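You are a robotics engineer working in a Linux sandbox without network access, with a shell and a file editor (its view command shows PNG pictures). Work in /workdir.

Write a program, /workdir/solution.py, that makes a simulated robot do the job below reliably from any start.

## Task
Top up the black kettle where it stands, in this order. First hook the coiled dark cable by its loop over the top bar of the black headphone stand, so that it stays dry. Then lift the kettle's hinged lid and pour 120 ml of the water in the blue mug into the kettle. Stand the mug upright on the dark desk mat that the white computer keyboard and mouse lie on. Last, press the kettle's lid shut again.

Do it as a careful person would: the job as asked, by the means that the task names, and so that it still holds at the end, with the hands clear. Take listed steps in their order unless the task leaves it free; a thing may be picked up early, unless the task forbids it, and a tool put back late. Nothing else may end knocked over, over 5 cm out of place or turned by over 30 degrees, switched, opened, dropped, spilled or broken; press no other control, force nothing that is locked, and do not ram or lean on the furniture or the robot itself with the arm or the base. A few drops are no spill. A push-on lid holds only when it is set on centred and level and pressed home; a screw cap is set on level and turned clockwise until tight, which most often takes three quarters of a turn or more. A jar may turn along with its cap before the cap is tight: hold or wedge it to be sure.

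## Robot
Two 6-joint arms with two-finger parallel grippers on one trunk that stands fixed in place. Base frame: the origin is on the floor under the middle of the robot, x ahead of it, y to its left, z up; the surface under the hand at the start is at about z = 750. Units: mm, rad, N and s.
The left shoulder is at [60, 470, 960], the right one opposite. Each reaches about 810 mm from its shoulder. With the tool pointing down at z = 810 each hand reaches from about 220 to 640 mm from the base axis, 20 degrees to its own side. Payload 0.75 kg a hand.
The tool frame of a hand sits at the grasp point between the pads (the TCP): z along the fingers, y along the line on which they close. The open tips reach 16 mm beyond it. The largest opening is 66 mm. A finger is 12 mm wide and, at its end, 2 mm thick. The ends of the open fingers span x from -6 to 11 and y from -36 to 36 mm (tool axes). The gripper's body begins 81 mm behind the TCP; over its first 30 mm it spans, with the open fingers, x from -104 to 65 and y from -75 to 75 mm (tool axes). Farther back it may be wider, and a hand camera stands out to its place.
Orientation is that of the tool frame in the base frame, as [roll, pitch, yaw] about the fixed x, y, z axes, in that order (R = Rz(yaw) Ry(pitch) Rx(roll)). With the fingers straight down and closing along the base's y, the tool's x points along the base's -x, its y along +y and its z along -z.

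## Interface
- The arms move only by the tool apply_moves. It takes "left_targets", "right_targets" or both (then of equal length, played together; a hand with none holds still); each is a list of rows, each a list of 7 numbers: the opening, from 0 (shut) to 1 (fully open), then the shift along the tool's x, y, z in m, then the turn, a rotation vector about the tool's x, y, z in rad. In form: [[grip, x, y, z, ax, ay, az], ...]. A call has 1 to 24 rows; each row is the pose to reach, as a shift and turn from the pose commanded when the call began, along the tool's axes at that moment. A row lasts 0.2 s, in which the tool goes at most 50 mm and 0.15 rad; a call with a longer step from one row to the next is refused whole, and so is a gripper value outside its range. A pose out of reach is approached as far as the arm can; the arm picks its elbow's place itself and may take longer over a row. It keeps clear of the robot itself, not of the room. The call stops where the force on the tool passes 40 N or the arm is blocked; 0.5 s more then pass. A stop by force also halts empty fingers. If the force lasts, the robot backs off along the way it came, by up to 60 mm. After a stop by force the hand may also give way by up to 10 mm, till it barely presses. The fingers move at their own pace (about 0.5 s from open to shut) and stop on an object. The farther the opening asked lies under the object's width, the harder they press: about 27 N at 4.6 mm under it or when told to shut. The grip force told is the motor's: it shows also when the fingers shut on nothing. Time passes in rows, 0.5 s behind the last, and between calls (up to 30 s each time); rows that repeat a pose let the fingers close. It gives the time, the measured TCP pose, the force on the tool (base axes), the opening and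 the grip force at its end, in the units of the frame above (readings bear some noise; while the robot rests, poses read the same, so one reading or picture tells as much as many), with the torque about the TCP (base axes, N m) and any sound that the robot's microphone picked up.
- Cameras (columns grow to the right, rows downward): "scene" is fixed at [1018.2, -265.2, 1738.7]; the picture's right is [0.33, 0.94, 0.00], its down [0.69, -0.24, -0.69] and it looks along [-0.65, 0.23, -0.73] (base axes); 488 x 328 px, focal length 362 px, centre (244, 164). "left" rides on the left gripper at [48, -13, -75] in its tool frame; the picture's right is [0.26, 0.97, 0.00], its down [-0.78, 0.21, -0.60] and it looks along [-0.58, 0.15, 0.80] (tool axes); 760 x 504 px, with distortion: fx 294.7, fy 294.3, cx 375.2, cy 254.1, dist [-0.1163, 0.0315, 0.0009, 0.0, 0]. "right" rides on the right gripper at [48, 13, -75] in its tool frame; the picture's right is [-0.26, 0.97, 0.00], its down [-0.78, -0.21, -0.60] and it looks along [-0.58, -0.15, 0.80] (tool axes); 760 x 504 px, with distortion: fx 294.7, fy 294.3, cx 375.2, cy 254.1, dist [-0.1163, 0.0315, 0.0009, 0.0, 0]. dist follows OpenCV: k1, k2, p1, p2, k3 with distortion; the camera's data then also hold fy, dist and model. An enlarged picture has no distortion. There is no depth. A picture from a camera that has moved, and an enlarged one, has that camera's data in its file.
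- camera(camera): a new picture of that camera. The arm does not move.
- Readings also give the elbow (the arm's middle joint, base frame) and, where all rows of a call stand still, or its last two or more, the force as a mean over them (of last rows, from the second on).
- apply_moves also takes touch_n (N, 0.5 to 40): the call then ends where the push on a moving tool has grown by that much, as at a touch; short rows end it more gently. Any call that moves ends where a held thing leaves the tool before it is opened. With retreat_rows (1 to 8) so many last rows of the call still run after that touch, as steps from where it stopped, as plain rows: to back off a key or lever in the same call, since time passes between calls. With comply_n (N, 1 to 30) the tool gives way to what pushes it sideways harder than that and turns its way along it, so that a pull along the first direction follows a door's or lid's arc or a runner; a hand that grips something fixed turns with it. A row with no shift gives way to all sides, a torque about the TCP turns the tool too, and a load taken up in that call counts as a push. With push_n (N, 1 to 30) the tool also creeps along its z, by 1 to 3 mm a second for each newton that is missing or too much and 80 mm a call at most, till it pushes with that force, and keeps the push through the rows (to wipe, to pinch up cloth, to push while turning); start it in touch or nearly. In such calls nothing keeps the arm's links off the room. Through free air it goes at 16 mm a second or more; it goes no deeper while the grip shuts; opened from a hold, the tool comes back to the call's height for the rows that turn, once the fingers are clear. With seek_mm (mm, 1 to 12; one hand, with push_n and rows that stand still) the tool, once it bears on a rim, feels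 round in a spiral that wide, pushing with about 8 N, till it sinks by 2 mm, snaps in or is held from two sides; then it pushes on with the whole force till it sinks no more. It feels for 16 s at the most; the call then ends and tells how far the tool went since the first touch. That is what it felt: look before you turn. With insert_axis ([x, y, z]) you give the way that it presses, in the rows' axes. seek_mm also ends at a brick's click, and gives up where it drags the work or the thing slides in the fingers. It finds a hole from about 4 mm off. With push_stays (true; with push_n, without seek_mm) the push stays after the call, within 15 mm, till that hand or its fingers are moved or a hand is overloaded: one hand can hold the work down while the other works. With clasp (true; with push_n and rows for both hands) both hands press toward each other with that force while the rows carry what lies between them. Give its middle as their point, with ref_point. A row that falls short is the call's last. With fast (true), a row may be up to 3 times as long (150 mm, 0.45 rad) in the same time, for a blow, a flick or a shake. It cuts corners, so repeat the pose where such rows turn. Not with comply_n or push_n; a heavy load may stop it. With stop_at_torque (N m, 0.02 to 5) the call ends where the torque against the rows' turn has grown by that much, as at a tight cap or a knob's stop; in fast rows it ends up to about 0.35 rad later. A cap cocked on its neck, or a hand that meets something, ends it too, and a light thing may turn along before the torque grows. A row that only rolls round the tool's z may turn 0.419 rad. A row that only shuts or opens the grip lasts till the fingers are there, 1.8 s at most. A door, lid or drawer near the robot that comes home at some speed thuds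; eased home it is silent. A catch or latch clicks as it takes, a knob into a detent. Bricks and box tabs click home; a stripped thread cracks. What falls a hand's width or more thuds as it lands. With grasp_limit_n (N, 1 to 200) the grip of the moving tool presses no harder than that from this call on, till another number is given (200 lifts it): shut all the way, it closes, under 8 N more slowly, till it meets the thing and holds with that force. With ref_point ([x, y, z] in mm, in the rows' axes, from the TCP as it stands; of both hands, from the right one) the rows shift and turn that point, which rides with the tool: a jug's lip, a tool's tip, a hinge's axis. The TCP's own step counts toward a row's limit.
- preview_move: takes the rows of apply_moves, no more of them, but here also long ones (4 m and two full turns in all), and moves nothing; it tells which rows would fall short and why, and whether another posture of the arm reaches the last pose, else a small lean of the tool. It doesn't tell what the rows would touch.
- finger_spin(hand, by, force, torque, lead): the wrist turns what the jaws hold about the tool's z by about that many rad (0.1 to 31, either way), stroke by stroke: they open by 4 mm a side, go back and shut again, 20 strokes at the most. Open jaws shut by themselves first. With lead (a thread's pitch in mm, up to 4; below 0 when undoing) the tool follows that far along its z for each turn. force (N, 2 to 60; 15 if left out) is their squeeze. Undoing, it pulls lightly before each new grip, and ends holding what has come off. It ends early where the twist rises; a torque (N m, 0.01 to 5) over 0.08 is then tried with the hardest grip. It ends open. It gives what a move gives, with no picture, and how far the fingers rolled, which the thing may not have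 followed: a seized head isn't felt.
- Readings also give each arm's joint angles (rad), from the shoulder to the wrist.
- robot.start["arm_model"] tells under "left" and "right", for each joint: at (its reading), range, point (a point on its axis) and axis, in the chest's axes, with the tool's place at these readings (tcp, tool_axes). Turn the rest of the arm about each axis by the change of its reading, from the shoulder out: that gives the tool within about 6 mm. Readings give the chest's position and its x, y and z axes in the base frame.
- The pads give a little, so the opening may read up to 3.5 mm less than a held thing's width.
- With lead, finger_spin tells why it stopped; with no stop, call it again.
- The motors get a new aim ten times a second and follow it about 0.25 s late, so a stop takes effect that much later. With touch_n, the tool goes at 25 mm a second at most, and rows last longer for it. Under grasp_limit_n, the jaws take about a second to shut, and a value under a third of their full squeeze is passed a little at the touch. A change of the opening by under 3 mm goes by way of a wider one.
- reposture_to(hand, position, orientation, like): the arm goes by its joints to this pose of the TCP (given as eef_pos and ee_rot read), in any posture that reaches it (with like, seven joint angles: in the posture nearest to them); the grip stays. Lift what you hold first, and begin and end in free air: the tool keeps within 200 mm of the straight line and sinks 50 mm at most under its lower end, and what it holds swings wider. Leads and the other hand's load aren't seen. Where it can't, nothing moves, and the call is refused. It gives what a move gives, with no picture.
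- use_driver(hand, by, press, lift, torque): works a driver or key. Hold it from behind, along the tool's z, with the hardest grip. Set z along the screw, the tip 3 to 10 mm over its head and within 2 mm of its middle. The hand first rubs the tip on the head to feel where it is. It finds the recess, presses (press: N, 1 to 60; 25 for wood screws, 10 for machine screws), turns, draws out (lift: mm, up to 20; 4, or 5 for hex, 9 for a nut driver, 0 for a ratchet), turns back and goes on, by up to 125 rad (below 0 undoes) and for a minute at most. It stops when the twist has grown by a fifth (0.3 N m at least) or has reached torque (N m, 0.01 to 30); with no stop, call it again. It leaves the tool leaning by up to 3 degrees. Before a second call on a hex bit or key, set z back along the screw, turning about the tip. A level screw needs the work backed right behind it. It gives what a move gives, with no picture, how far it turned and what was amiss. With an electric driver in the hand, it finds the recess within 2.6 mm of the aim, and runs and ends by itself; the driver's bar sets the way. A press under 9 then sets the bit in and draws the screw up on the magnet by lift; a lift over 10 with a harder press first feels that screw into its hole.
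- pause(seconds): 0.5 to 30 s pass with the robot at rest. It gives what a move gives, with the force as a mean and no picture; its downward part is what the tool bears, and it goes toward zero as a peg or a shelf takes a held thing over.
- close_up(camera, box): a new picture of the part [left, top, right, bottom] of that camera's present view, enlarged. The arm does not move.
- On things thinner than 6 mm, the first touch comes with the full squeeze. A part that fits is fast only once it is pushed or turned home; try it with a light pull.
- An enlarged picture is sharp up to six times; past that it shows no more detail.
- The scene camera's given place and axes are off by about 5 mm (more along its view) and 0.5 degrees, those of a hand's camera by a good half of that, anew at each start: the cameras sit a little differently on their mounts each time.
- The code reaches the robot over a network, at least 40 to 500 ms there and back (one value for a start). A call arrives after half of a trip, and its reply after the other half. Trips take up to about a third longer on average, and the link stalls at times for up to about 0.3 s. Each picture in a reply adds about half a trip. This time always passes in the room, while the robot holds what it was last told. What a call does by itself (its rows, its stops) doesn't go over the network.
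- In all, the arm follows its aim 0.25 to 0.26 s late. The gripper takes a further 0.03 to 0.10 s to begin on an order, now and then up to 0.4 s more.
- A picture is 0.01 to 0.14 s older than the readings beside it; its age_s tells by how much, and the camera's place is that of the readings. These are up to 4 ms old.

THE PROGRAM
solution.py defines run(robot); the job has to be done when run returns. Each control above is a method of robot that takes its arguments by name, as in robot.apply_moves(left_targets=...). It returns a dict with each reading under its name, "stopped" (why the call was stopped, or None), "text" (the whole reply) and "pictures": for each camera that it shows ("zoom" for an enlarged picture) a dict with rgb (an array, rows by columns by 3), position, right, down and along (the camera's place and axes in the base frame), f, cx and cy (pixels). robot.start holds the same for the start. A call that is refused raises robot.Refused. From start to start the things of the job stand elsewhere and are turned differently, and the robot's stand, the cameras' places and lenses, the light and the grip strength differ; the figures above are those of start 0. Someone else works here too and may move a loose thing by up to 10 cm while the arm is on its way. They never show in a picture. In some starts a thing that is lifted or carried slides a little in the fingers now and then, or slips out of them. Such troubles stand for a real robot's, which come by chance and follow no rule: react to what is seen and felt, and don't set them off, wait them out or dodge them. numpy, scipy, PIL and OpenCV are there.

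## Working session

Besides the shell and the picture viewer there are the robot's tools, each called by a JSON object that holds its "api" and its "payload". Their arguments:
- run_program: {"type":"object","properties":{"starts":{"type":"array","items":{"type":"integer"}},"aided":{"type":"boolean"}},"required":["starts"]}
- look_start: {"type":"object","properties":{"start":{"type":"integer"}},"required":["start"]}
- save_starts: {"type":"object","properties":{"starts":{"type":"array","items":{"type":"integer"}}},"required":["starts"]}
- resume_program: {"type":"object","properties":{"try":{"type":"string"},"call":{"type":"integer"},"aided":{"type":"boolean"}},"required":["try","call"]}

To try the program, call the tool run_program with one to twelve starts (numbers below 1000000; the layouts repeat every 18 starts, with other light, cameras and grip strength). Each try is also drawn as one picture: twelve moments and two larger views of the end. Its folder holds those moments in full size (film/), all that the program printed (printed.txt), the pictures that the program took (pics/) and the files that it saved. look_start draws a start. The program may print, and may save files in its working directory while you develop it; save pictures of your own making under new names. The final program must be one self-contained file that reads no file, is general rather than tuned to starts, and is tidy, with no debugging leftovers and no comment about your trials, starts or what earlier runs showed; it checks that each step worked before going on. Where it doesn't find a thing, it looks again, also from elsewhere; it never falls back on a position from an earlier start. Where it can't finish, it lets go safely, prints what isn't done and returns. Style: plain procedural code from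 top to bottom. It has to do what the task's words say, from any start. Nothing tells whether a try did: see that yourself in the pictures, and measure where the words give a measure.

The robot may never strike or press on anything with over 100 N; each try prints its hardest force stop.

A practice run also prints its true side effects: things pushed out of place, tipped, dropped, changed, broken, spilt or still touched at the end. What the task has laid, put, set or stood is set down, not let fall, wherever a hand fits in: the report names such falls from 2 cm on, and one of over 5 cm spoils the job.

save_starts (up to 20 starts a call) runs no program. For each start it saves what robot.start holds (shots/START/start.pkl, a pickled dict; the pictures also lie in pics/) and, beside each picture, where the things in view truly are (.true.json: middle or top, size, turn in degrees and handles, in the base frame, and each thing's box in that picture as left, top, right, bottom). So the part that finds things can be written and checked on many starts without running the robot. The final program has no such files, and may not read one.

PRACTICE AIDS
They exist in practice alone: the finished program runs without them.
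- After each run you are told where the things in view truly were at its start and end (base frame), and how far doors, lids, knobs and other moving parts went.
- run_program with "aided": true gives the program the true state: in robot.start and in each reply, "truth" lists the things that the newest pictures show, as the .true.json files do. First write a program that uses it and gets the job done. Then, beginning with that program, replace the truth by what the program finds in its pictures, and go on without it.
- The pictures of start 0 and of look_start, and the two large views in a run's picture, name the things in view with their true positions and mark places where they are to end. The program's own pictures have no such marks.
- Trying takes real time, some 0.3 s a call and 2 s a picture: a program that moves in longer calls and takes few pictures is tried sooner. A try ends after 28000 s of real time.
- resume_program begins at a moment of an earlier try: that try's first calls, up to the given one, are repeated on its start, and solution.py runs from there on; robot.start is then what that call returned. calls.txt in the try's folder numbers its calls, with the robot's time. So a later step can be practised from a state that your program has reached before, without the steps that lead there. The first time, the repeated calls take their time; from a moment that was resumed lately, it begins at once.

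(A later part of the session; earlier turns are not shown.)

```bash
cd /workdir/dev; cat p6_cable.py p7_lid.py
```

```text
# ---------------------------------------------------------------- the cable

COIL_OPENING, COIL_RELEASE = 38.0, 19.0
THREAD = np.array([(98, 0, 288), (82, 0, 281), (66, 0, 272), (52, 0, 264), (38, 0, 261), (26, 0, 257)], float)


def cable_grasps():
    """Tool poses in the cable's axes with one finger inside the coil and the tips just over the desk."""
    around, tilt, flip = grid(np.arange(45, 316, 15), (-42, -35, -25, -12, 0, 12, 25, 35, 42), (0, 180))
    poses = (shift(COIL * heading(around)) @ turn(Z, around - np.pi / 2) @ turn(Y, np.pi + tilt) @ turn(Z, flip)
             @ shift(-1.5, 0, -11))
    lowest = placed(poses, np.array([[-5.0, 0, 16], [8, 0, 16]]))[..., 2].min(-1)
    return shift(0, 0, 1.0 - lowest) @ poses


def threadings(stand):
    """Rows of the cable's poses that take its loop over the tip of the bar, and the cost of each row."""
    face, spin, lean, skew = grid((-90, 90), np.arange(0, 360, 20), (0, 12, 24), (-24, -12, 0, 12, 24))
    facing = turn(Z, skew) @ turn(Y, face - lean) @ turn(Z, spin) @ shift(0, 0, -COIL_Z)
    askew = np.hypot(lean - 12 * DEG, skew) / (30 * DEG)
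    return stand @ shift(THREAD) @ facing[:, None], -0.5 * askew ** 2 - 0.1 * (1 + facing[:, 2, 0]) ** 2


def hangings(w, arm, holds, count):
    """For poses of the cable in the hand: the best worth of hanging it, and the tool's poses for that."""
    rows, liking = threadings(w.things["stand"])
    tools = inverse(holds)
    poses = rows @ (shift(4 * unit(tools[:, :3, 3] * [1, 1, 0])) @ tools)[:, None, None]
    leave = poses[:, :, -1:] @ shift(0, 0, np.array([-15.0, -35, -60]))
    q, room = joint_path(arm, np.concatenate([poses, leave], 2))
    worth = liking + ease(room, 15 * DEG)
    best = np.full(len(holds), -np.inf), np.zeros((len(holds), len(THREAD), 4, 4))
    for k, hold in enumerate(holds):
        tried = ranked(worth[k], count)
        if len(tried):
            way, load = q[k, tried], SimpleNamespace(name="cable", pose=hold)
            total = (worth[k, tried] + ease(clearance(w, arm, way, touched=["stand"], load=load).min(-1) - 5, 20)
                     + ease(clearance(w, arm, way[:, :len(THREAD)], 12, load=load).min(-1) - 1, 10)
                     + ease(room_left(w, arm, carried(tool_at(arm, way[:, len(THREAD) - 1:]), finger_balls(COIL_RELEASE)),
                                      ["cable"]).min(-1), 12))
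            best[0][k], best[1][k] = total.max(), poses[k, tried[total.argmax()]]
    return best


def plan_cable(w, arm):
    """The grasp, in the cable's axes, that is best for both taking it up and hanging it."""
    grasps = cable_grasps()
    q, room = joint_path(arm, shift(0, 0, np.array([0.0, 30, 70])) @ w.things["cable"] @ grasps[:, None])
    fingers = carried(tool_at(arm, q), finger_balls(COIL_OPENING))
    worth = (ease(room, 12 * DEG) + ease(room_left(w, arm, arm_balls(arm, q)).min(-1) - 4, 20)
             + ease(room_left(w, arm, fingers, ["cable", "desk"]).min(-1) - 3, 15))
    tried = ranked(worth, 150)
    if not len(tried):
        return None
    total = worth[tried] + hangings(w, arm, inverse(grasps[tried]), 40)[0]
    return grasps[tried[total.argmax()]] if np.isfinite(total.max()) else None


def take_cable(w, arm):
    """Tries to pinch the coil and lift it; tells whether the hand has it."""
    grasp = plan_cable(w, arm)
    if grasp is None:
        return False
    arm.opening = COIL_OPENING
    if not close_in(w, arm, "cable", shift(0, 0, np.array([75.0, 28, -1])) @ grasp):
        return False
    hold = inverse(tool_now(arm)) @ w.things["cable"]
    if not 3 < grip(w, arm, 0) < 18:
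        grip(w, arm, COIL_OPENING)
    glide(w, arm, shift(0, 0, 70) @ tool_now(arm), 12)
    if 3 < arm.width < 18:
        arm.load = SimpleNamespace(name="cable", pose=hold)
    return arm.load is not None


def seat_cable(arm, view):
    """Fits the way that the coil sits in the fingers; tells whether it is still there."""
    def moved(x):
        return view.tool @ shift(x[3:]) @ twist(np.r_[x[:3], 0, 0, 0]) @ arm.load.pose
    if arm.width < 3:
        return False
    pose = moved(fit_outline([view], lambda x: [(CABLE, moved(x))], [0.08, 0.15, 0.12, 3, 1.5, 3], (5, 3, 2)))
    if support([view], [(CABLE, pose)], (), 1.5) > SURE:
        arm.load.pose = inverse(view.tool) @ pose
    return True


def thread_cable(w, arm):
    """Tries to take the loop over the bar and let it go there; tells whether it got that far."""
    seat_cable(arm, take(w, arm.hand))
    worth, poses = hangings(w, arm, arm.load.pose[None], 400)
    if not np.isfinite(worth[0]):
        return False
    loops = inverse(w.things["stand"]) @ poses[0] @ arm.load.pose
    if not travel(w, arm, joints_for(arm, poses[0, 0])[0], 30):
        return False
    for ahead in (loops[:2], loops[2:]):
        view, before = take(w, arm.hand), tool_now(arm)
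        if not seat_cable(arm, view) or not confirm(w, "stand", view):
            return False
        way = w.things["stand"] @ ahead @ inverse(arm.load.pose)
        if glide(w, arm, way, 8) or gap(tool_now(arm), way[-1])[0] > 10 or arm.width < 3:
            glide(w, arm, np.concatenate([way[-2::-1], [before]]), 8, learn=False)
            return False
    grip(w, arm, COIL_RELEASE)
    arm.load = None
    del w.things["cable"]
    glide(w, arm, tool_now(arm) @ shift(0, 0, -60), 8)
    return True


def hanging_support(w, view):
    """How well a view shows the cable's loop around the bar, hanging in the likeliest way."""
    def hung(x):
        return (w.things["stand"] @ shift(x[0], x[1], BAR + BAR_RADIUS) @ turn(Z, x[2]) @ turn(Y, x[3] + np.pi / 2)
                @ shift(COIL - COIL_HALF, 0, 0) @ turn(Z, x[4]) @ shift(0, 0, -COIL_Z))
    guesses = [np.array([along, 0, swing * DEG, 0, spin * DEG])
               for along, swing, spin in product(range(-20, 60, 8), (-45, -22, 0, 22, 45), (-35, 0, 35))]
    guesses.sort(key=lambda x: -support([view], [(CABLE, hung(x))], (), 4))
    fits = [guess + fit_outline([view], lambda x: [(CABLE, hung(guess + x))], [5, 4, 0.2, 0.15, 0.3], (5, 3, 2)) for guess in guesses[:3]]
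    return max(support([view], [(CABLE, hung(x))], (), 1.5) for x in fits)


def cable_hangs(w, arm):
    """Looks at the bar, from more than one side if need be."""
    stand = w.things["stand"]
    facing = np.arctan2(stand[1, 0], stand[0, 0]) / DEG
    for sides in ((-40, -20, 0, 20, 40, 145, 215), (-55, -35, 125, 145), (35, 55, 215, 235)):
        view = watch(w, arm, placed(stand, np.array([[20, 0, BAR - 25]]))[0], 130, (0, 15, 30, 45), facing + np.array(sides))
        if view and confirm(w, "stand", view) and hanging_support(w, view) > SURE:
            return True
    return False


def hang_cable(w):
    arm = nearest_arm(w, "stand")
    for _ in range(6):
        if arm.load or take_cable(w, arm):
            if thread_cable(w, arm):
                if cable_hangs(w, arm):
                    return rest(w, arm)
                w.things["cable"] = shift(w.things["stand"][:3, 3])
            elif arm.width > 3:
                look_for(w, arm, "stand")
                continue
        arm.load = None
        look_for(w, arm, "cable")
    raise RuntimeError("the cable doesn't get onto the bar")


# ---------------------------------------------------------------- the lid

KNOB_OPENING, LID_WIDE = 48.0, 70 * DEG


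def swings(w, arm, first, last):
    """The best way to take the knob from one angle of the lid to another: its worth and (around, tilt, tilt at the end)."""
    around, tilt, slip = grid(np.arange(0, 360, 15), np.arange(-60, 61, 12), np.arange(-60, 61, 15))
    keep = np.abs(tilt + slip) < 65 * DEG
    choices = np.column_stack([around, tilt, tilt + slip])[keep]
    angles = np.linspace(first, last, 6)
    poses = knob_poses(w.things["kettle"], choices, angles)
    back = shift(0, 0, np.array([-25.0, -50]))
    q, room = joint_path(arm, np.concatenate([poses[:, :1] @ back[::-1], poses, poses[:, -1:] @ back], 1))
    askew = np.abs(np.sin(choices[:, 0]))
    worth = ease(room, 15 * DEG) - 0.25 * askew ** 2 - 0.3 * (choices[:, 1:] ** 2).sum(1) - 0.2 * slip[keep] ** 2
    tried = ranked(worth, 150)
    if not len(tried):
        return -np.inf, None
    total, known = worth[tried], w.lid
    for column, w.lid in enumerate(np.r_[first, first, angles, last, last]):
        total = (total + ease(clearance(w, arm, q[tried, column], KNOB_OPENING, touched=["lid"]) - 3, 15) / 4)
    w.lid = known
    return total.max(), choices[tried[total.argmax()]]


def knob_poses(kettle, choices, angles):
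    """Tool poses that hold the knob at each angle of the lid, while it swivels between the pads."""
    share = (angles - angles[0]) / (angles[-1] - angles[0])
    tilt = choices[..., 1:2] + (choices[..., 2:] - choices[..., 1:2]) * share
    return lid_pose(kettle, angles) @ shift(KNOB) @ turn(Z, choices[..., :1]) @ turn(Y, np.pi + tilt) @ shift(-1.5, 0, -3)


def see_lid(w, arm):
    """Looks at the kettle from above and finds its place and the angle of its lid."""
    for attempt in range(3):
        view = watch(w, arm, w.things["kettle"][:3, 3] + (RIM + 30) * Z, 150 + 30 * attempt, (35, 50, 65))
        if view is None:
            continue
        kettle = fit_kettle(w, view)
        if kettle:
            return
        look_for(w, arm, "kettle")
    raise RuntimeError("the kettle's lid can't be seen")


def fit_kettle(w, view):
    def parts(x):
        kettle = shift(x[:3]) @ w.things["kettle"] @ turn(Z, x[3])
        return [(KETTLE, kettle), (LID, lid_pose(kettle, angle + x[4]))]
    body = [(KETTLE, w.things["kettle"])]
    angle = max(np.arange(0, 86, 4) * DEG, key=lambda a: support([view], [(LID, lid_pose(w.things["kettle"], a))], body, 4))
    x = fit_outline([view], parts, [8, 8, 2, 0.1, 0.1], (7, 4, 2.5, 1.5), blockers_for(w, "kettle"))
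    if support([view], parts(x), blockers_for(w, "kettle"), 1.5) < SURE:
        return False
    w.things["kettle"], w.lid = parts(x)[0][1], angle + x[4]
    return True


def swing_lid(w, last):
    """Tries to take the lid by its knob to an angle, and lets go; gives the arm, with the tool's pose at the knob if it got there."""
    plans = {hand: swings(w, arm, w.lid, last) for hand, arm in w.arms.items()}
    arm = w.arms[max(plans, key=lambda hand: plans[hand][0])]
    worth, choice = plans[arm.hand]
    if not np.isfinite(worth):
        raise RuntimeError("neither arm can work the kettle's lid")
    for other in w.arms.values():
        if other is not arm:
            rest(w, other)
    poses = knob_poses(np.eye(4), choice, np.linspace(w.lid, last, 12))
    arm.opening = KNOB_OPENING
    if close_in(w, arm, "kettle", poses[0] @ shift(0, 0, np.array([-75.0, -35, 0]))):
        if 15 < grip(w, arm, 0, grasp_limit_n=10) < 29 and not glide(w, arm, w.things["kettle"] @ poses[1:], 8, learn=False):
            w.lid = last
        grip(w, arm, KNOB_OPENING, grasp_limit_n=200)
        glide(w, arm, tool_now(arm) @ shift(0, 0, -50), 10)
    return arm


def open_lid(w):
    for _ in range(4):
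        arm = swing_lid(w, LID_OPEN - 2 * DEG)
        see_lid(w, arm)
        if w.lid > LID_WIDE:
            return rest(w, arm)
    raise RuntimeError("the kettle's lid doesn't open")


def press_lid(w, arm):
    """Presses the knob straight down with the shut fingertips."""
    tilt, around = grid((0, 12, 24), np.arange(0, 360, 15))
    tips = shift(KNOB + 3 * Z) @ turn(Z, around) @ turn(Y, np.pi + tilt) @ shift(-1.5, 0, -16)
    stages = shift(0, 0, np.array([50.0, 15, 2])) @ tips[:, None]
    q, room = joint_path(arm, w.things["kettle"] @ stages)
    worth = ease(room, 25 * DEG) + ease(clearance(w, arm, q, 0, touched=["lid"]).min(-1) - 3, 15) - 2 * tilt ** 2
    arm.opening = 0
    for k in ranked(worth - 0.1 * np.abs(q[:, 0] - joints_now(arm)).max(-1), 1):
        if close_in(w, arm, "kettle", stages[k]):
            over = tool_now(arm)
            glide(w, arm, shift(0, 0, -10) @ over, 2, learn=False)
            glide(w, arm, shift(0, 0, 50) @ over, 10)


def shut_lid(w):
    for _ in range(4):
        arm = swing_lid(w, 0.0) if w.lid > 8 * DEG else nearest_arm(w, "kettle")
        if w.lid <= 8 * DEG:
            press_lid(w, arm)
        see_lid(w, arm)
        if w.lid < 2.5 * DEG:
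            return rest(w, arm)
    raise RuntimeError("the kettle's lid doesn't shut")
```

```bash
cd /workdir/dev; cat p8_mug.py p9_run.py; cat go.sh e6.py rec.py u.py pr.sh sh.py
```

```text
# ---------------------------------------------------------------- the mug

TOP_UP, RIM_OPENING = 120.0, 44.0
FLOW = 0.21   # ml a second that run over the lip, for each (ml that stand above it) ** 1.5


def rim_holds(lean=28 * DEG):
    """Poses of the mug in the tool's axes when its wall is pinched from a slant, with either finger inside."""
    around, side = grid(np.arange(40, 321, 20), (-90, 90))
    return (shift(4.8, 34.3 * np.sign(side), -11.5) @ turn(Y, np.pi - lean) @ turn(Z, -side - around)
            @ shift(0, 0, -MUG_HEIGHT))


def pouring(w, arm, choices, tilts):
    """The mug's poses as it tips; a choice is the bearing, the lip's angle from the handle and the lip's least height.
    To spare the arm's reach, the lip stays nearer to the shoulder until the water runs."""
    toward, lip, least = np.moveaxis(np.asarray(choices)[..., None], -2, 0)
    above = np.maximum(np.interp(tilts, np.array([30, 45, 60, 80]) * DEG, (88, 62, 44, 30)), least)
    mouth = placed(w.things["kettle"], np.array([[-17, 0, RIM]]))[0]
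    nearer = np.interp(tilts - tilts[0], np.array([0, 8, 16]) * DEG, (40, 16, 2))[:, None] * unit((arm.shoulder - mouth) * [1, 1, 0])
    return (shift(mouth + nearer) @ turn(Z, toward) @ shift(-11 - 0.12 * above, 0, above)
            @ turn(Y, tilts) @ shift(-MUG_BORE - 2, 0, -MUG_HEIGHT) @ turn(Z, -lip))


def hidden_share(w, arm, q, mugs):
    """Share of the held mug that the arm hides from the scene camera."""
    points = placed(mugs, np.array([(x, y, z) for x, y in ((30, 0), (-30, 0), (0, 30), (0, -30)) for z in (5, 75)]))
    sight, balls = unit(w.whole["scene"].pose[:3, 3] - points)[..., None, :], arm_balls(arm, q)[..., None, :, :]
    toward = balls[..., :3] - points[..., None, :]
    return ((np.linalg.norm(np.cross(toward, sight), axis=-1) < balls[..., 3]) & ((toward * sight).sum(-1) > 0)).any(-1).mean(-1)


def pourings(w, arm, holds, tilts, count, near=None):
    """For poses of the mug in the hand: the best worth of pouring from it, and the choice for that, perhaps near another."""
    toward, aside, least = grid(np.arange(0, 360, 8), np.arange(-48, 49, 12), np.array([30, 55, 80, 105]) / DEG)
    liking = -0.6 * aside ** 2 - (least / 150) ** 2 - (0 if near is None else 0.3 * np.abs(wrap(toward - near[0])))
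    best = np.full(len(holds), -np.inf), np.zeros((len(holds), 3))
    for k, (hold, tool) in enumerate(zip(holds, inverse(holds))):
        choices = np.column_stack([toward, wrap(np.arctan2(tool[1, 3], tool[0, 3]) + np.pi + aside), least])
        mugs = pouring(w, arm, choices, tilts)
        q, room = joint_path(arm, mugs @ tool)
        worth = liking + 1.5 * ease(room, 16 * DEG) + ease(np.abs(choices[:, 1]) - 30 * DEG, 20 * DEG)
        tried = ranked(worth, count)
        if len(tried):
            load = SimpleNamespace(name="mug", pose=hold)
            total = (worth[tried] + 1.5 * ease(clearance(w, arm, q[tried], 14, touched=["kettle"], load=load).min(-1) - 6, 25)
                     + ease(clearance(w, arm, q[tried], 14, load=load).min(-1) - 2, 10)
                     - hidden_share(w, arm, q[tried, -2], mugs[tried, -2]) ** 2)
            best[0][k], best[1][k] = total.max(), choices[tried[total.argmax()]]
    return best


def places_at(w, arm, depths):
    """Poses for standing the mug at these distances behind the mat's edge, or before it, and the worth of each."""
    along = np.arange(w.mat.ends[0] + 70, w.mat.ends[1] - 70, 30)[:, None] * np.cross(Z, w.mat.inward)
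    spots = np.vstack([w.mat.edge + depth * w.mat.inward + along for depth in depths])
    spots[:, 2] = surface_height(w, spots)
    poses = (shift(spots)[:, None] @ turn(Z, np.arange(0, 360, 20) * DEG)).reshape(-1, 4, 4)
    worth = (ease(room_left(w, arm, carried(poses, LOADS["mug"]), ["desk", "mug"]) - 8, 30)
             + 0.5 * ease(np.abs((poses[:, :3, 3] - w.mat.edge) @ w.mat.inward) - MUG_RADIUS, 50))
    return poses[np.isfinite(worth)], worth[np.isfinite(worth)]


def on_mat(w, arm):
    return places_at(w, arm, (58, 75, 95))


def settings(w, arm, holds, places):
    """For poses of the mug in the hand: the best worth of standing it on one of the places, and its pose there."""
    poses = places[0] @ inverse(holds)[:, None]
    q, room = joint_path(arm, np.stack([shift(0, 0, 70) @ poses, poses], 2))
    worth = places[1] + ease(room, 20 * DEG)
    best = np.full(len(holds), -np.inf), np.zeros((len(holds), 4, 4))
    for k in range(len(holds)):
        tried = ranked(worth[k], 40)
        if len(tried):
            total = worth[k, tried] + ease(clearance(w, arm, q[k, tried], RIM_OPENING, ["desk"], skip=["mug"]).min(-1) - 8, 25)
            best[0][k], best[1][k] = total.max(), places[0][tried[total.argmax()]]
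    return best


def takings(w, arm, mugs):
    """For poses of the standing mug: the worth of taking it up in each of the rim holds."""
    q, room = joint_path(arm, shift(0, 0, np.array([0.0, 45, 95])) @ mugs[..., None, None, :, :] @ inverse(rim_holds())[:, None])
    worth, able = ease(room, 14 * DEG), room > 0
    worth[able] += ease(clearance(w, arm, q[able][:, ::2], RIM_OPENING, skip=["mug"]).min(-1) - 4, 20)
    return worth


def relays(w, taker, uses):
    """Places before the mat from which an arm can take the mug, with their worth; uses: that of each hold afterwards."""
    poses, worth = places_at(w, taker, (-242, -215, -185, -150, -110, -70))
    between_arms = np.abs(poses[:, 1, 3]) < 200
    poses, worth = poses[between_arms], worth[between_arms] + (takings(w, taker, poses[between_arms]) + uses).max(-1)
    return poses[np.isfinite(worth)], worth[np.isfinite(worth)]


def toward_mat(w, arm):
    """Places for an arm to leave the mug: on the mat, or else where the other arm can take it there."""
    other = other_arm(w, arm)
    direct, relayed = on_mat(w, arm), relays(w, other, settings(w, other, rim_holds(), on_mat(w, other))[0] - 0.8)
    return np.vstack([direct[0], relayed[0]]), np.r_[direct[1], relayed[1]]


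def other_arm(w, arm):
    return next(other for other in w.arms.values() if other is not arm)


def water_in(level, tilt):
    """Millilitres in the tilted mug when the water stands at this level in its middle."""
    across = np.arange(0.25 - MUG_BORE, MUG_BORE, 0.5)
    depth = np.maximum(np.asarray(level)[..., None] - MUG_FLOOR + across * np.tan(tilt)[..., None], 0)
    return depth @ np.sqrt(MUG_BORE ** 2 - across ** 2) / 1000


def water_kept(tilt):
    return water_in(MUG_HEIGHT - MUG_BORE * np.tan(tilt), tilt)


def tilt_to_keep(water):
    """The tilt at which so many ml stand level with the lip."""
    tilts = np.arange(85, 20, -0.5) * DEG
    return np.interp(water, water_kept(tilts), tilts)


def left_after(water, tilts):
    """Millilitres that stay in the mug when it goes through tilts, one a row."""
    for before, after in zip(tilts, tilts[1:]):
        for share in np.arange(0.05, 1, 0.1):
            water = water - 0.02 * FLOW * np.maximum(water - water_kept(before + share * (after - before)), 0) ** 1.5
    return water


def sweep_to_keep(water, keep, first):
    """Tilts, one a row, that tip the mug from a first tilt and bring it back with so many ml left."""
    ramp, peaks = np.linspace(0, 1, 7), np.arange(85 * DEG, first, -0.5 * DEG)
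    rise = np.r_[ramp, np.ones(int(np.clip((water - keep) / 15, 0, 3))), ramp[-2::-1]]
    return first + rise * (np.interp(keep, left_after(water, first + np.outer(rise, peaks - first)), peaks) - first)


def gauge(w, arm):
    """Looks into the standing mug from a slant, finds its place and gives the millilitres in it."""
    for bearings in (range(0, 360, 30), (60, 90, 120), (240, 270, 300), (150, 180, 210)):
        view = watch(w, arm, w.things["mug"][:3, 3] + MUG_HEIGHT * Z, 90, (68, 76), bearings)
        if view and not confirm(w, "mug", view):
            look_for(w, arm, "mug")
        elif view:
            view = zoom_on(w, arm.hand, w.things["mug"][:3, 3] + 60 * Z, 70)
            mug, rim, _ = fit_mug(view, w.things["mug"], (4, 2, 1), 0.03)
            level, edge = water_level(view, mug)
            if rim > 0.3 and edge > 0.2 and tilt_of(mug) < 5 * DEG:
                return water_in(level, 0.0)
    raise RuntimeError("the water in the mug can't be seen")


def seat_mug(w, arm):
    """Fits the way that the mug sits in the fingers, with its tilt as the scene camera sees it; tells whether it is there."""
    view, middle = take(w, arm.hand), shift(0, 0, MUG_HEIGHT - 10)
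    guess, tilt = view.tool @ arm.load.pose, 0.15
    afar = zoom_on(w, "scene", (guess @ shift(MUG.middle))[:3, 3], 85)
    if afar:
        mug, _, share = fit_mug(afar, guess, (20, 12, 6, 3, 1.5, 1))
        if share > 0.35:
            guess, tilt = shift((guess @ middle - mug @ middle)[:3, 3]) @ by_handle(afar, mug), 0.003
    for reaches in ((10, 6, 3, 1.5), (20, 15, 10, 6, 3, 1.5)):
        mug, rim, _ = fit_mug(view, guess, reaches, tilt)
        if rim > 0.25 and arm.width > 2.5:
            w.things["mug"] = by_handle(view, mug)
            arm.load.pose = inverse(view.tool) @ w.things["mug"]
            return True
    return False


def check_hold(w, arm):
    if not seat_mug(w, arm):
        raise RuntimeError("the mug has left the fingers")


def take_mug(w, arm, uses):
    """Pinches the mug's rim and lifts it; uses: the worth of each of the rim holds for what follows."""
    for _ in range(5):
        worth = takings(w, arm, w.things["mug"]) + uses
        if not np.isfinite(worth.max()):
            return False
        arm.opening = RIM_OPENING
        if close_in(w, arm, "mug", shift(0, 0, np.array([95.0, 42, 0])) @ inverse(rim_holds()[worth.argmax()])):
            standing, hold = w.things["mug"], inverse(tool_now(arm)) @ w.things["mug"]
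            if 3.5 < grip(w, arm, 0) < 13:
                arm.load = SimpleNamespace(name="mug", pose=hold)
                glide(w, arm, shift(0, 0, 18) @ tool_now(arm), 4)
                if seat_mug(w, arm) and not glide(w, arm, shift(0, 0, 40) @ righted(w.things["mug"]) @ inverse(arm.load.pose), 8):
                    if seat_mug(w, arm):
                        return True
                if arm.width > 2.5:
                    glide(w, arm, standing @ inverse(arm.load.pose), 4, learn=False)
                arm.load, w.things["mug"] = None, standing
            grip(w, arm, RIM_OPENING)
            glide(w, arm, shift(0, 0, 70) @ tool_now(arm), 10)
        look_for(w, arm, "mug")
    raise RuntimeError("the mug can't be taken up")


def set_mug(w, arm, places):
    """Stands the held mug on one of the places and takes the hand off it."""
    for _ in range(4):
        (worth,), (place,) = settings(w, arm, arm.load.pose[None], places)
        arrived = np.isfinite(worth) and travel(w, arm, joints_for(arm, shift(0, 0, 60) @ place @ inverse(arm.load.pose))[0], 18)
        check_hold(w, arm)
        if arrived and not glide(w, arm, shift(0, 0, 16) @ place @ inverse(arm.load.pose), 8):
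            check_hold(w, arm)
            if glide(w, arm, shift(0, 0, -6) @ place @ inverse(arm.load.pose), 2.5, learn=False) != "out of reach":
                grip(w, arm, RIM_OPENING)
                arm.load, w.things["mug"] = None, place
                glide(w, arm, shift(0, 0, 70) @ tool_now(arm), 8)
                return
    raise RuntimeError("there is no way to set the mug down")


def kettle_stays(w, arm):
    """Whether the open kettle is still where it was, as the scene camera or else the free hand sees it."""
    kettle = w.things["kettle"]
    view = zoom_on(w, "scene", kettle[:3, 3] + 150 * Z, 170)
    if not (view and fit_kettle(w, view) and w.lid > LID_WIDE and gap(kettle, w.things["kettle"])[0] < 15):
        w.things["kettle"] = kettle
        see_lid(w, other_arm(w, arm))
        rest(w, other_arm(w, arm))
    if w.lid < LID_WIDE:
        raise RuntimeError("the kettle's lid has fallen")
    if gap(kettle, w.things["kettle"])[0] > 15:
        return False
    w.things["kettle"] = kettle
    return True


def over_kettle(w, arm, tilts, choice):
    """Brings the mug to the kettle's mouth at the first tilt, in legs, as it may shift; gives the choice of `pouring`, or None."""
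    for _ in range(7):
        planned = arm.load.pose
        (worth,), (choice,) = pourings(w, arm, planned[None], tilts, 400, choice)
        goal = joints_for(arm, pouring(w, arm, choice, tilts)[0] @ inverse(planned))[0]
        path = route(w, arm, goal) if np.isfinite(worth) else None
        if path is None:
            return None
        steep = mug_tilt(arm, path) > max(tilt_of(w.things["mug"]) + 18 * DEG, 27 * DEG)
        stopped = follow(w, arm, path[:steep.argmax()] if steep.any() else path, 18 if tilt_of(w.things["mug"]) < 20 * DEG else 10)
        check_hold(w, arm)
        if kettle_stays(w, arm) and not stopped and not steep.any() and gap(planned, arm.load.pose)[1] < 5 * DEG:
            return choice
    return None


def pour(w, arm, tilts, water, goal):
    """Pours till `goal` ml are left, in brisk sweeps, as a stream that dies away would cling to the mug's side.
    The second sweep makes up for how the mug has shifted in the fingers during the first."""
    choice, tools = None, []
    for keep in [(water + goal) / 2, goal] if water - goal > 60 else [goal]:
        choice = over_kettle(w, arm, tilts, choice)
        if choice is None:
            return
        water = left_after(water, [tilt_of(tool @ arm.load.pose) for tool in tools])
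        tools = pouring(w, arm, choice, sweep_to_keep(water, keep, tilts[0])) @ inverse(arm.load.pose)
        path, room = joint_path(arm, tools)
        if room < -3 * DEG or glide(w, arm, tools[0], 5):
            return
        note(w, w.robot.pause(seconds=1.5))
        if play(w, arm, path[1:]):
            glide(w, arm, tools[0], 30)
            return


def take_to_pour(w, tilts):
    """Takes the mug with the arm that pours best, if need be from a better place; gives the arm and where it may leave the mug."""
    near, ways = nearest_arm(w, "mug"), []
    for arm in w.arms.values():
        ends = toward_mat(w, arm)
        uses = pourings(w, arm, rim_holds(22 * DEG), tilts, 150)[0] + settings(w, arm, rim_holds(), ends)[0]
        ways.append(((takings(w, arm, w.things["mug"]) + uses).max(), arm, uses, ends, None))
        places = relays(w, arm, uses)
        worth = takings(w, near, w.things["mug"]) + settings(w, near, rim_holds(), places)[0]
        ways.append((worth.max() - 0.6, arm, uses, ends, places))
    worth, arm, uses, ends, places = max(ways, key=lambda way: way[0])
    if not np.isfinite(worth):
        raise RuntimeError("neither arm can pour into the kettle")
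    if places:
        move_mug(w, near, places)
    rest(w, other_arm(w, arm))
    see_lid(w, arm)
    return (arm, ends) if take_mug(w, arm, uses) else (None, None)


def move_mug(w, arm, places):
    rest(w, other_arm(w, arm))
    if take_mug(w, arm, settings(w, arm, rim_holds(), places)[0]):
        set_mug(w, arm, places)


def top_up(w):
    full = water = gauge(w, nearest_arm(w, "mug"))
    if full < TOP_UP + 15:
        raise RuntimeError("there is too little water in the mug")
    tilts = np.linspace(min(tilt_to_keep(full) - 7 * DEG, 42 * DEG), tilt_to_keep(full - TOP_UP) + 6 * DEG, 5)
    for _ in range(4):
        arm, ends = take_to_pour(w, tilts)
        if arm:
            pour(w, arm, tilts, water, full - TOP_UP)
            set_mug(w, arm, ends)
            water = gauge(w, arm)
        if full - water > TOP_UP - 10:
            print(f"poured {full - water:.0f} ml")
            return
    raise RuntimeError(f"only {full - water:.0f} ml are poured")


def mug_to_mat(w):
    for _ in range(4):
        if (w.things["mug"][:3, 3] - w.mat.edge) @ w.mat.inward > MUG_RADIUS:
            return
        worths = {hand: (takings(w, arm, w.things["mug"]) + settings(w, arm, rim_holds(), toward_mat(w, arm))[0]).max()
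                  for hand, arm in w.arms.items()}
        arm = w.arms[max(worths, key=worths.get)]
        move_mug(w, arm, toward_mat(w, arm))
        gauge(w, arm)
    raise RuntimeError("the mug doesn't get onto the mat")


# ---------------------------------------------------------------- the job

def let_go(w):
    """Sets down whatever is held and takes the hands away."""
    for arm in w.arms.values():
        try:
            if arm.load and arm.load.name == "mug" and arm.width > 2.5:
                set_mug(w, arm, places_at(w, arm, (-200, -150, -100, 58, 85)))
            elif arm.load and arm.width > 2.5:
                lying = w.things["cable"] @ inverse(arm.load.pose)
                if travel(w, arm, joints_for(arm, shift(0, 0, 70) @ lying)[0]) and not glide(w, arm, lying, 8):
                    grip(w, arm, COIL_OPENING)
                    arm.load = None
                    glide(w, arm, shift(0, 0, 70) @ lying)
            if not arm.load:
                rest(w, arm)
        except (RuntimeError, w.robot.Refused) as error:
            print(f"the {arm.hand} hand stays where it is: {error}")


def run(robot):
    steps = [(survey, None), (find_things, None), (hang_cable, "hang the cable"), (open_lid, "open the lid"),
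             (top_up, "pour the water"), (mug_to_mat, "stand the mug on the mat"), (shut_lid, "shut the lid")]
    w = make_world(robot)
    for number, (step, _) in enumerate(steps):
        try:
            step(w)
        except (RuntimeError, robot.Refused) as error:
            print(f"{error}; not done: " + ", ".join(words for _, words in steps[number:] if words))
            let_go(w)
            return
    print("done")
#!/bin/bash
# go.sh "steps" [resume pickle] [extra file]
cd /workdir/dev
( cat e6.py; echo "STEPS = '$1'.split()"; if [ -n "$2" ]; then echo "RESUME = '$(ls /workdir/runs/$2)'"; else echo "RESUME = None"; fi; [ -n "$3" ] && cat $3 ) > e_now.py
./build.sh e_now.py
def traced(name, show=None):
    f = globals()[name]
    def g(*a, **k):
        t0 = time.process_time(); r = f(*a, **k)
        print('  ' * 2, f'[{len(ROBOT.log) - 1}] {name}', *[x for x in a if isinstance(x, (str, float, int))], *[x.hand for x in a if hasattr(x, 'hand')], '->', show(r, *a, **k) if show else r, f'({time.process_time() - t0:.1f}s)')
        return r
    globals()[name] = g
def tr(name):
    t = truth_pose(ROBOT, name)
    return t and {k: t[k] for k in ('centre', 'top', 'yaw', 'tilt', 'now') if k in t}
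def sup(w, name, view): return round(support([view], parts_of(w, name, w.things[name]), blockers_for(w, name), 1.5), 2)
def trace_all():
    traced('confirm', lambda r, w, name, view: (r, sup(w, name, view), xyyaw(w.things[name]), round(w.things[name][2, 3], 1), tr(name)))
    traced('search', lambda r, w, name, *a: (r[0] is not None and xyyaw(r[0]), round(r[1], 2), tr(name)))
    traced('calibrate'); traced('find_mat', lambda r, w: r and (r.edge, r.inward, r.ends))
    traced('travel'); traced('watch', lambda r, *a, **k: r is not None)
    traced('glide', lambda r, w, arm, poses, *a, **k: (r, 'off', tool_now(arm)[:3, 3] - np.reshape(poses, (-1, 4, 4))[-1][:3, 3], 'F', ROBOT.last.get(arm.hand + '_force'), 'w', arm.width))
    traced('grip'); traced('hanging_support'); traced('gauge'); traced('water_level', lambda r, *a: np.array(r))
    traced('fit_mug', lambda r, view, *a: (view.camera, round(view.f), round(tilt_of(r[0]) / DEG, 1), np.array(r[1:])))
    traced('seat_cable', lambda r, arm, view: (r, round(support([view], [(CABLE, view.tool @ arm.load.pose)], (), 1.5), 2), arm.load.pose[:3, 3], arm.load.pose[:3, 2], tr('cable')))
    traced('seat_mug', lambda r, w, arm: (r, round(tilt_of(w.things['mug']) / DEG, 1), placed(arm.load.pose, np.array([[0, 0, 95.]]))[0].round(), arm.load.pose[:3, 2], 'w', arm.width, 'bend', round((arm.motors[2] - arm.crank) / DEG), 'F', round(np.linalg.norm(ROBOT.last[arm.hand + '_force'])), tr('mug')))
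    traced('fit_kettle', lambda r, w, view: (r, sup(w, 'kettle', view), xyyaw(w.things['kettle']), round(w.lid / DEG, 1), tr('lid')))
    traced('pourings', lambda r, *a: (round(r[0].max(), 2), r[1][r[0].argmax()] / [DEG, DEG, 1])); traced('settings', lambda r, *a: (round(r[0].max(), 2), xyyaw(r[1][r[0].argmax()]))); traced('swings', lambda r, *a: (round(r[0], 2), r[1] is not None and r[1] / DEG))
    traced('plan_cable', lambda r, *a: r is not None and r[:3, 2])
    traced('over_kettle', lambda r, *a: r is not None)
    for name in ('take_mug', 'pour', 'set_mug'):
        def after(f, name=name):
            def g(w, *a):
                r = f(w, *a); checkpoint(w, name); return r
            return g
        globals()[name] = after(globals()[name])
    traced('sweep_to_keep', lambda r, *a: round(r.max() / DEG, 1))
    f = globals()['take']
    def keep(w, *a):
        v = f(w, *a); v.call = len(ROBOT.log) - 1; SHOTS.append(v); v.things = dict(w.things); v.lid = w.lid
        v.loads = {h: arm.load and (arm.load.name, arm.load.pose) for h, arm in w.arms.items()}
        return v
    globals()['take'] = keep
SHOTS = []
def run(robot):
    global ROBOT
    robot = ROBOT = Recorder(robot)
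    trace_all()
    sys.stdout = open('trace.txt', 'w', buffering=1)
    w = restore(robot, RESUME) if RESUME else make_world(robot)
    try:
        for step in STEPS:
            print('==', step); globals()[step](w)
            if step != 'survey': checkpoint(w, step)
    except Exception:
        traceback.print_exc(file=sys.stdout); checkpoint(w, 'fail')
    finally:
        robot.save(); sys.stdout.close(); sys.stdout = sys.__stdout__
        print(''.join(l for l in open('trace.txt') if l.startswith(('poured', 'Runtime', 'Refused')) or 'Error' in l))
        for v in SHOTS: v.cache = {}
        pickle.dump([v for v in SHOTS if not any(v is u for u in w.views)], open('shots.pkl', 'wb'))


# ======================= development only
import pickle, time, sys, traceback
np.set_printoptions(suppress=True, linewidth=200, precision=2)
class Recorder:
    def __init__(self, robot):
        self.robot, self.start, self.Refused, self.log = robot, robot.start, robot.Refused, []
        self.truth = {}
        self.keep('start', {}, robot.start)
    def keep(self, name, kw, r):
        self.last = {**self.__dict__.get('last', {}), **r}
        for t in r.get('truth', []): self.truth[t['name'] + (' top' if 'top' in t else '')] = t
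        self.log.append((name, kw, {k: v for k, v in r.items() if k not in ('pictures', 'scene', 'left', 'right', 'zoom')},
                         {c: {k: v for k, v in p.items() if k != 'rgb'} for c, p in r.get('pictures', {}).items()}))
    def __getattr__(self, name):
        def call(**kw):
            r = getattr(self.robot, name)(**kw)
            self.keep(name, kw, r)
            if r.get('stopped'): print('  STOP call', len(self.log) - 1, r['stopped'])
            for line in r['text'].split('\n'):
                if 'sound' in line or 'hear' in line: print('  SOUND call', len(self.log) - 1, line)
            return r
        return call
    def save(self):
        pickle.dump(self.log, open('log.pkl', 'wb'))
def dump_world(w, name):
    d = {k: v for k, v in vars(w).items() if k != 'robot'}
    for v in w.views: v.cache = {}
    pickle.dump(d, open(name, 'wb'))
def truth_pose(robot, name):
    key = {'cable': 'coiled cable', 'stand': 'headphone stand top', 'lid': 'kettle lid'}.get(name, name)
    t = robot.truth.get(key)
    return {k: v for k, v in t.items() if k in ('centre', 'top', 'yaw', 'tilt', 'now', 'foot_top_z', 'pivot') or k not in ('name', 'size', 'box', 'handles', 'moves', 'axis', 'shut_open')} if t else None
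def status(w, arm, label, *names):
    r = w.robot.last; h = arm.hand
    print(f'[{len(w.robot.log) - 1}]', label, 't', r.get('time'), 'tcp', tool_now(arm)[:3, 3], 'F', r.get(h + '_force'), 'T', r.get(h + '_wrist_torque'), 'w', arm.width, r.get(h + '_finger_force'), *[truth_pose(w.robot, n) for n in names])
def checkpoint(w, name):
    print('CHECKPOINT', name, 'call', len(w.robot.log) - 1)
    w.truth = w.robot.truth
    dump_world(w, name + '.pkl')
def restore(robot, path):
    w = SimpleNamespace(**pickle.load(open(path, 'rb'))); w.robot = robot
    robot.truth.update({k: v for k, v in w.truth.items() if k not in robot.truth})
    return w
def xyyaw(p): return np.array([p[0, 3], p[1, 3], np.arctan2(p[1, 0], p[0, 0]) / DEG])
import pickle, sys, os, glob, time, json
from sol import *
from mont import mont
np.set_printoptions(suppress=True, linewidth=200, precision=2)
def load(run, name='world.pkl'):
    return SimpleNamespace(**pickle.load(open(sorted(glob.glob(f'/workdir/runs/{run}*'))[0] + '/' + name, 'rb')))
def show(ims, cols=2, gamma=0.6, scale=1.0, name='m', labels=None):
    cv2.imwrite(f'/workdir/pics/{name}.png', mont([np.clip(i, 0, 255).astype(np.uint8)[..., ::-1] if i.ndim == 3 else np.clip(i, 0, 255).astype(np.uint8) for i in ims], cols, gamma, scale, labels))
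def dots(view, pts, colour=(0, 255, 0), im=None, r=0):
    im = view.rgb.copy() if im is None else im
    px, seen = project(view, np.reshape(pts, (-1, 3)))
    for u, v in px[seen]:
        if r: cv2.circle(im, (int(round(u)), int(round(v))), r, colour, -1)
        else: im[int(round(v)), int(round(u))] = colour
    return im
def plane(view, origin, a, b, ra, rb, res=0.4, tick=20, gamma=0.55):
    """picture on the plane origin + s*a + t*b; s to the right, t up"""
    s = np.arange(ra[0], ra[1], res); t = np.arange(rb[1], rb[0], -res)
    P = origin + s[None, :, None] * a + t[:, None, None] * b
    px, seen = project(view, P)
    im = (255 * (sample(view.rgb, px) / 255.) ** gamma * seen[..., None]).astype(np.uint8)
    ov = im.copy()
    for v in range(int(np.ceil(ra[0] / tick)) * tick, int(ra[1]), tick):
        x = int(round((v - ra[0]) / res)); cv2.line(ov, (x, 0), (x, len(t)), (0, 255, 255), 1); cv2.putText(im, str(v), (x + 1, len(t) - 3), 0, 0.35, (255, 255, 0), 1)
    for v in range(int(np.ceil(rb[0] / tick)) * tick, int(rb[1]), tick):
        y = int(round((rb[1] - v) / res)); cv2.line(ov, (0, y), (len(s), y), (0, 255, 255), 1); cv2.putText(im, str(v), (1, y - 2), 0, 0.35, (255, 255, 0), 1)
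    return cv2.addWeighted(im, 0.8, ov, 0.2, 0)
def true_poses(tr):
    out = {}
    def at(p, yaw): return shift(p[0], p[1], DESK) @ turn(Z, yaw * DEG)
    if 'kettle' in tr:
        out['kettle'] = at(tr['kettle']['centre'], tr['kettle']['yaw']) @ shift(-31.5, 0, 0)
    if 'mug' in tr:
        out['mug'] = at(tr['mug']['centre'], tr['mug']['yaw'])
    if 'coiled cable' in tr:
        out['cable'] = at(tr['coiled cable']['centre'], tr['coiled cable']['yaw'])
    if 'headphone stand top' in tr:
        out['stand'] = at(tr['headphone stand top']['top'], tr['headphone stand top']['yaw'] - 90)
    return out
def draw(view, parts, blockers=(), gamma=0.6, colour=(0, 255, 0)):
    im = (255 * (view.rgb / 255.) ** gamma).astype(np.uint8)
    for shape, pose in parts:
        for u, v in visible_outline(view, shape, pose, blockers)[1]: cv2.circle(im, (int(round(u)), int(round(v))), 1, colour, -1)
    return im
def xyyaw(p): return np.array([p[0, 3], p[1, 3], np.arctan2(p[1, 0], p[0, 0]) / DEG])
OFF = {'kettle': 0, 'mug': -19, 'stand': -10.5, 'cable': -22}
def truth_of(tr): return {k: p @ shift(OFF[k], 0, 0) for k, p in true_poses(tr).items()}
def at_shot(run, ckpt, call):
    """world as it was at one of the program's pictures"""
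    w = load(run, ckpt + '.pkl')
    S = pickle.load(open(sorted(glob.glob(f'/workdir/runs/{run}*'))[0] + '/shots.pkl', 'rb'))
    L = pickle.load(open(sorted(glob.glob(f'/workdir/runs/{run}*'))[0] + '/log.pkl', 'rb'))
    v = next(v for v in S if v.call == call)
    w.things, w.lid = dict(v.things), v.lid
    for h, arm in w.arms.items():
        arm.load = v.loads[h] and SimpleNamespace(name=v.loads[h][0], pose=v.loads[h][1])
        if arm.load: arm.opening = 0
    for e in L[:call + 1]: note(w, e[2])
    return w, v
#!/bin/bash
d=/workdir/runs/$1; [ -d $d ] || d=$(ls -d /workdir/runs/$1* | head -1); f=$d/trace.txt; [ -f $f ] || f=$d/printed.txt
sed -E "s/np\.float64\(([^)]*)\)/\1/g; s/array\(//g; s/\]\)/]/g; s/np\.True_/T/g; s/np\.False_/F/g; s/ +/ /g; s/\.0([],}])/\1/g; s/'//g; s/ \(0\.[0-9]s\)//; s/\(the readings are from.*measured one//; s/the force on the tool passed its limit/force/; s/([0-9]{2,}\.[0-9])[0-9]*/\1/g; s/centre: //; s/yaw: //; s/tilt: /t/; s/None, off, //; s/, / /g; s/\[ /[/g" $f | cut -c1-200
#!/usr/bin/env python3
"""sh.py run call... : the program's views with the things drawn in"""
from u import *
def shots(run): return pickle.load(open(sorted(glob.glob(f'/workdir/runs/{run}*'))[0] + '/shots.pkl', 'rb'))
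def drawn(v, later=None, gamma=0.6):
    src = later or v
    parts = []
    held = [l[0] for l in src.loads.values() if l]
    for n, p in src.things.items():
        if n not in held: parts.append((SHAPES[n], p))
    if 'kettle' in src.things: parts.append((LID, lid_pose(src.things['kettle'], src.lid)))
    if v.camera != 'scene' and src.loads[v.camera]: parts.append((SHAPES[src.loads[v.camera][0]], v.tool @ src.loads[v.camera][1]))
    im = (255 * (v.rgb / 255.) ** gamma).astype(np.uint8)
    for shape, pose in parts:
        for u_, v_ in visible_outline(v, shape, pose)[1]: im[int(round(v_)), int(round(u_))] = (0, 255, 0)
    return im
if __name__ == '__main__':
    S = shots(sys.argv[1]); calls = list(map(int, sys.argv[2:]))
    ims = [drawn(v, S[min(k + 1, len(S) - 1)] if os.environ.get('LATER') else None) for k, v in enumerate(S) if v.call in calls]
    n = len(ims)
    show(ims, 2 if n <= 4 else 3, 1.0, 1.0 if n <= 4 else 0.72, labels=[str(v.call) for v in S if v.call in calls])
```

```bash
cd /workdir/dev; ./pr.sh 023_start1 | sed -n '/hang_cable/,/open_lid/p' | head -70; python3 sh.py 023_start1 72 74 79
```

```text
== hang_cable
 [42] plan_cable right -> [-0.47 -0.47 -0.74] (6.9s)
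 [43] travel right -> True
 [44] confirm cable -> (T 0.6 [277.7 -269.  -127.1] 749.9 {[267 -280 757] -126 t0})
 [45] glide 10 right -> ([1.19 -0.27 0.5 ] F [3.7 1.6 5.7] w 38.2)
 [46] confirm cable -> (T 0.67 [278.8 -269.6 -131.0] 749.7 {[267 -280 757] -126 t0})
 [47] glide 10 right -> ([0.26 -0.08 0.49] F [3.9 2.2 9.5] w 38.0)
 [48] grip 0 right -> 11.2
 [49] glide 12 right -> ([-0.17 -0.99 -0.88] F [-2.4 0.6 -11] w 11.2)
 [50] seat_cable right -> (True 0.45 [7.48 29.4  19.0] [-0.65 -0.  -0.76] {[273 -292 827] -113 t1})
 [54] travel 30 right -> True
 [55] seat_cable right -> (True 0.38 [8.01 29.3 18.6] [-0.63 -0.02 -0.78] {[410 -371 1021] 166 t77})
 [55] confirm stand -> (F 0.22 [431.4 -474.8  94.3] 750 {top: [432 -458 1020] -176})
 [56] search stand -> (False 0 {top: [432 -458 1020] -176})
 [59] travel 20 right -> True
 [60] watch 321.5 right -> True
 [60] search stand -> ([432.9 -472.5 85.0] 0.42 {top: [432 -458 1020] -176})
 [61] seat_cable right -> (True 0.39 [9.69 29.4 18.2] [-0.64 -0.03 -0.76] {[275 -385 1161] 81 t43})
 [63] travel 30 right -> True
 [64] seat_cable right -> (True 0.33 [9.76 29.6 18.9] [-0.63 -0.05 -0.78] {[433 -368 1024] 164 t81})
 [64] confirm stand -> (F 0.01 [432.9 -472.5 85.0] 750 {top: [432 -458 1020] -176})
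 [65] search stand -> (False 0 {top: [432 -458 1020] -176})
 [67] travel 20 right -> True
 [68] watch 321.5 right -> True
 [68] search stand -> ([430.9 -474.6 94.3] 0.44 {top: [432 -458 1020] -176})
 [69] seat_cable right -> (True 0.45 [10.2 29.4 18.0] [-0.63 -0.07 -0.78] {[356 -305 1156] 68 t24})
 [71] travel 30 right -> True
 [72] seat_cable right -> (True 0.42 [11.5 29.7 16.3 ] [-0.64 -0.09 -0.76] {[414 -369 1023] 150 t72})
 [72] confirm stand -> (T 0.31 [431.9  -475.9  94.2] 749.6 {top: [432 -458 1020] -176})
 [73] glide 8 right -> ([0.45 0.25 0.72] F [9.3 12.3 -6.6] w 10.2)
 [74] seat_cable right -> (True 0.46 [11.4 30.2 15.5] [-0.6  -0.11 -0.8 ] {[419 -386 1018] 150 t74})
 [74] confirm stand -> (T 0.36 [431.5  -474.0 92.9] 749.5 {top: [432 -458 1020] -176})
 [75] glide 8 right -> ([0.05 0.05 0.7 ] F [9.2 9.3 -7.7] w 10.2)
 [76] grip 19.0 right -> 19.2
 [77] glide 8 right -> ([0.  0.38 -0.02] F [-6 -10.3 4] w 19.0)
 [78] travel 45 right -> True
 [79] watch 130 right -> True
 [79] confirm stand -> (T 0.36 [431.4 -473.1 93.7] 750.6 {top: [428 -447 1020] -168})
 [79] hanging_support -> 0.47826233626276765
 [80] travel right -> True
CHECKPOINT hang_cable call 80
== open_lid
```

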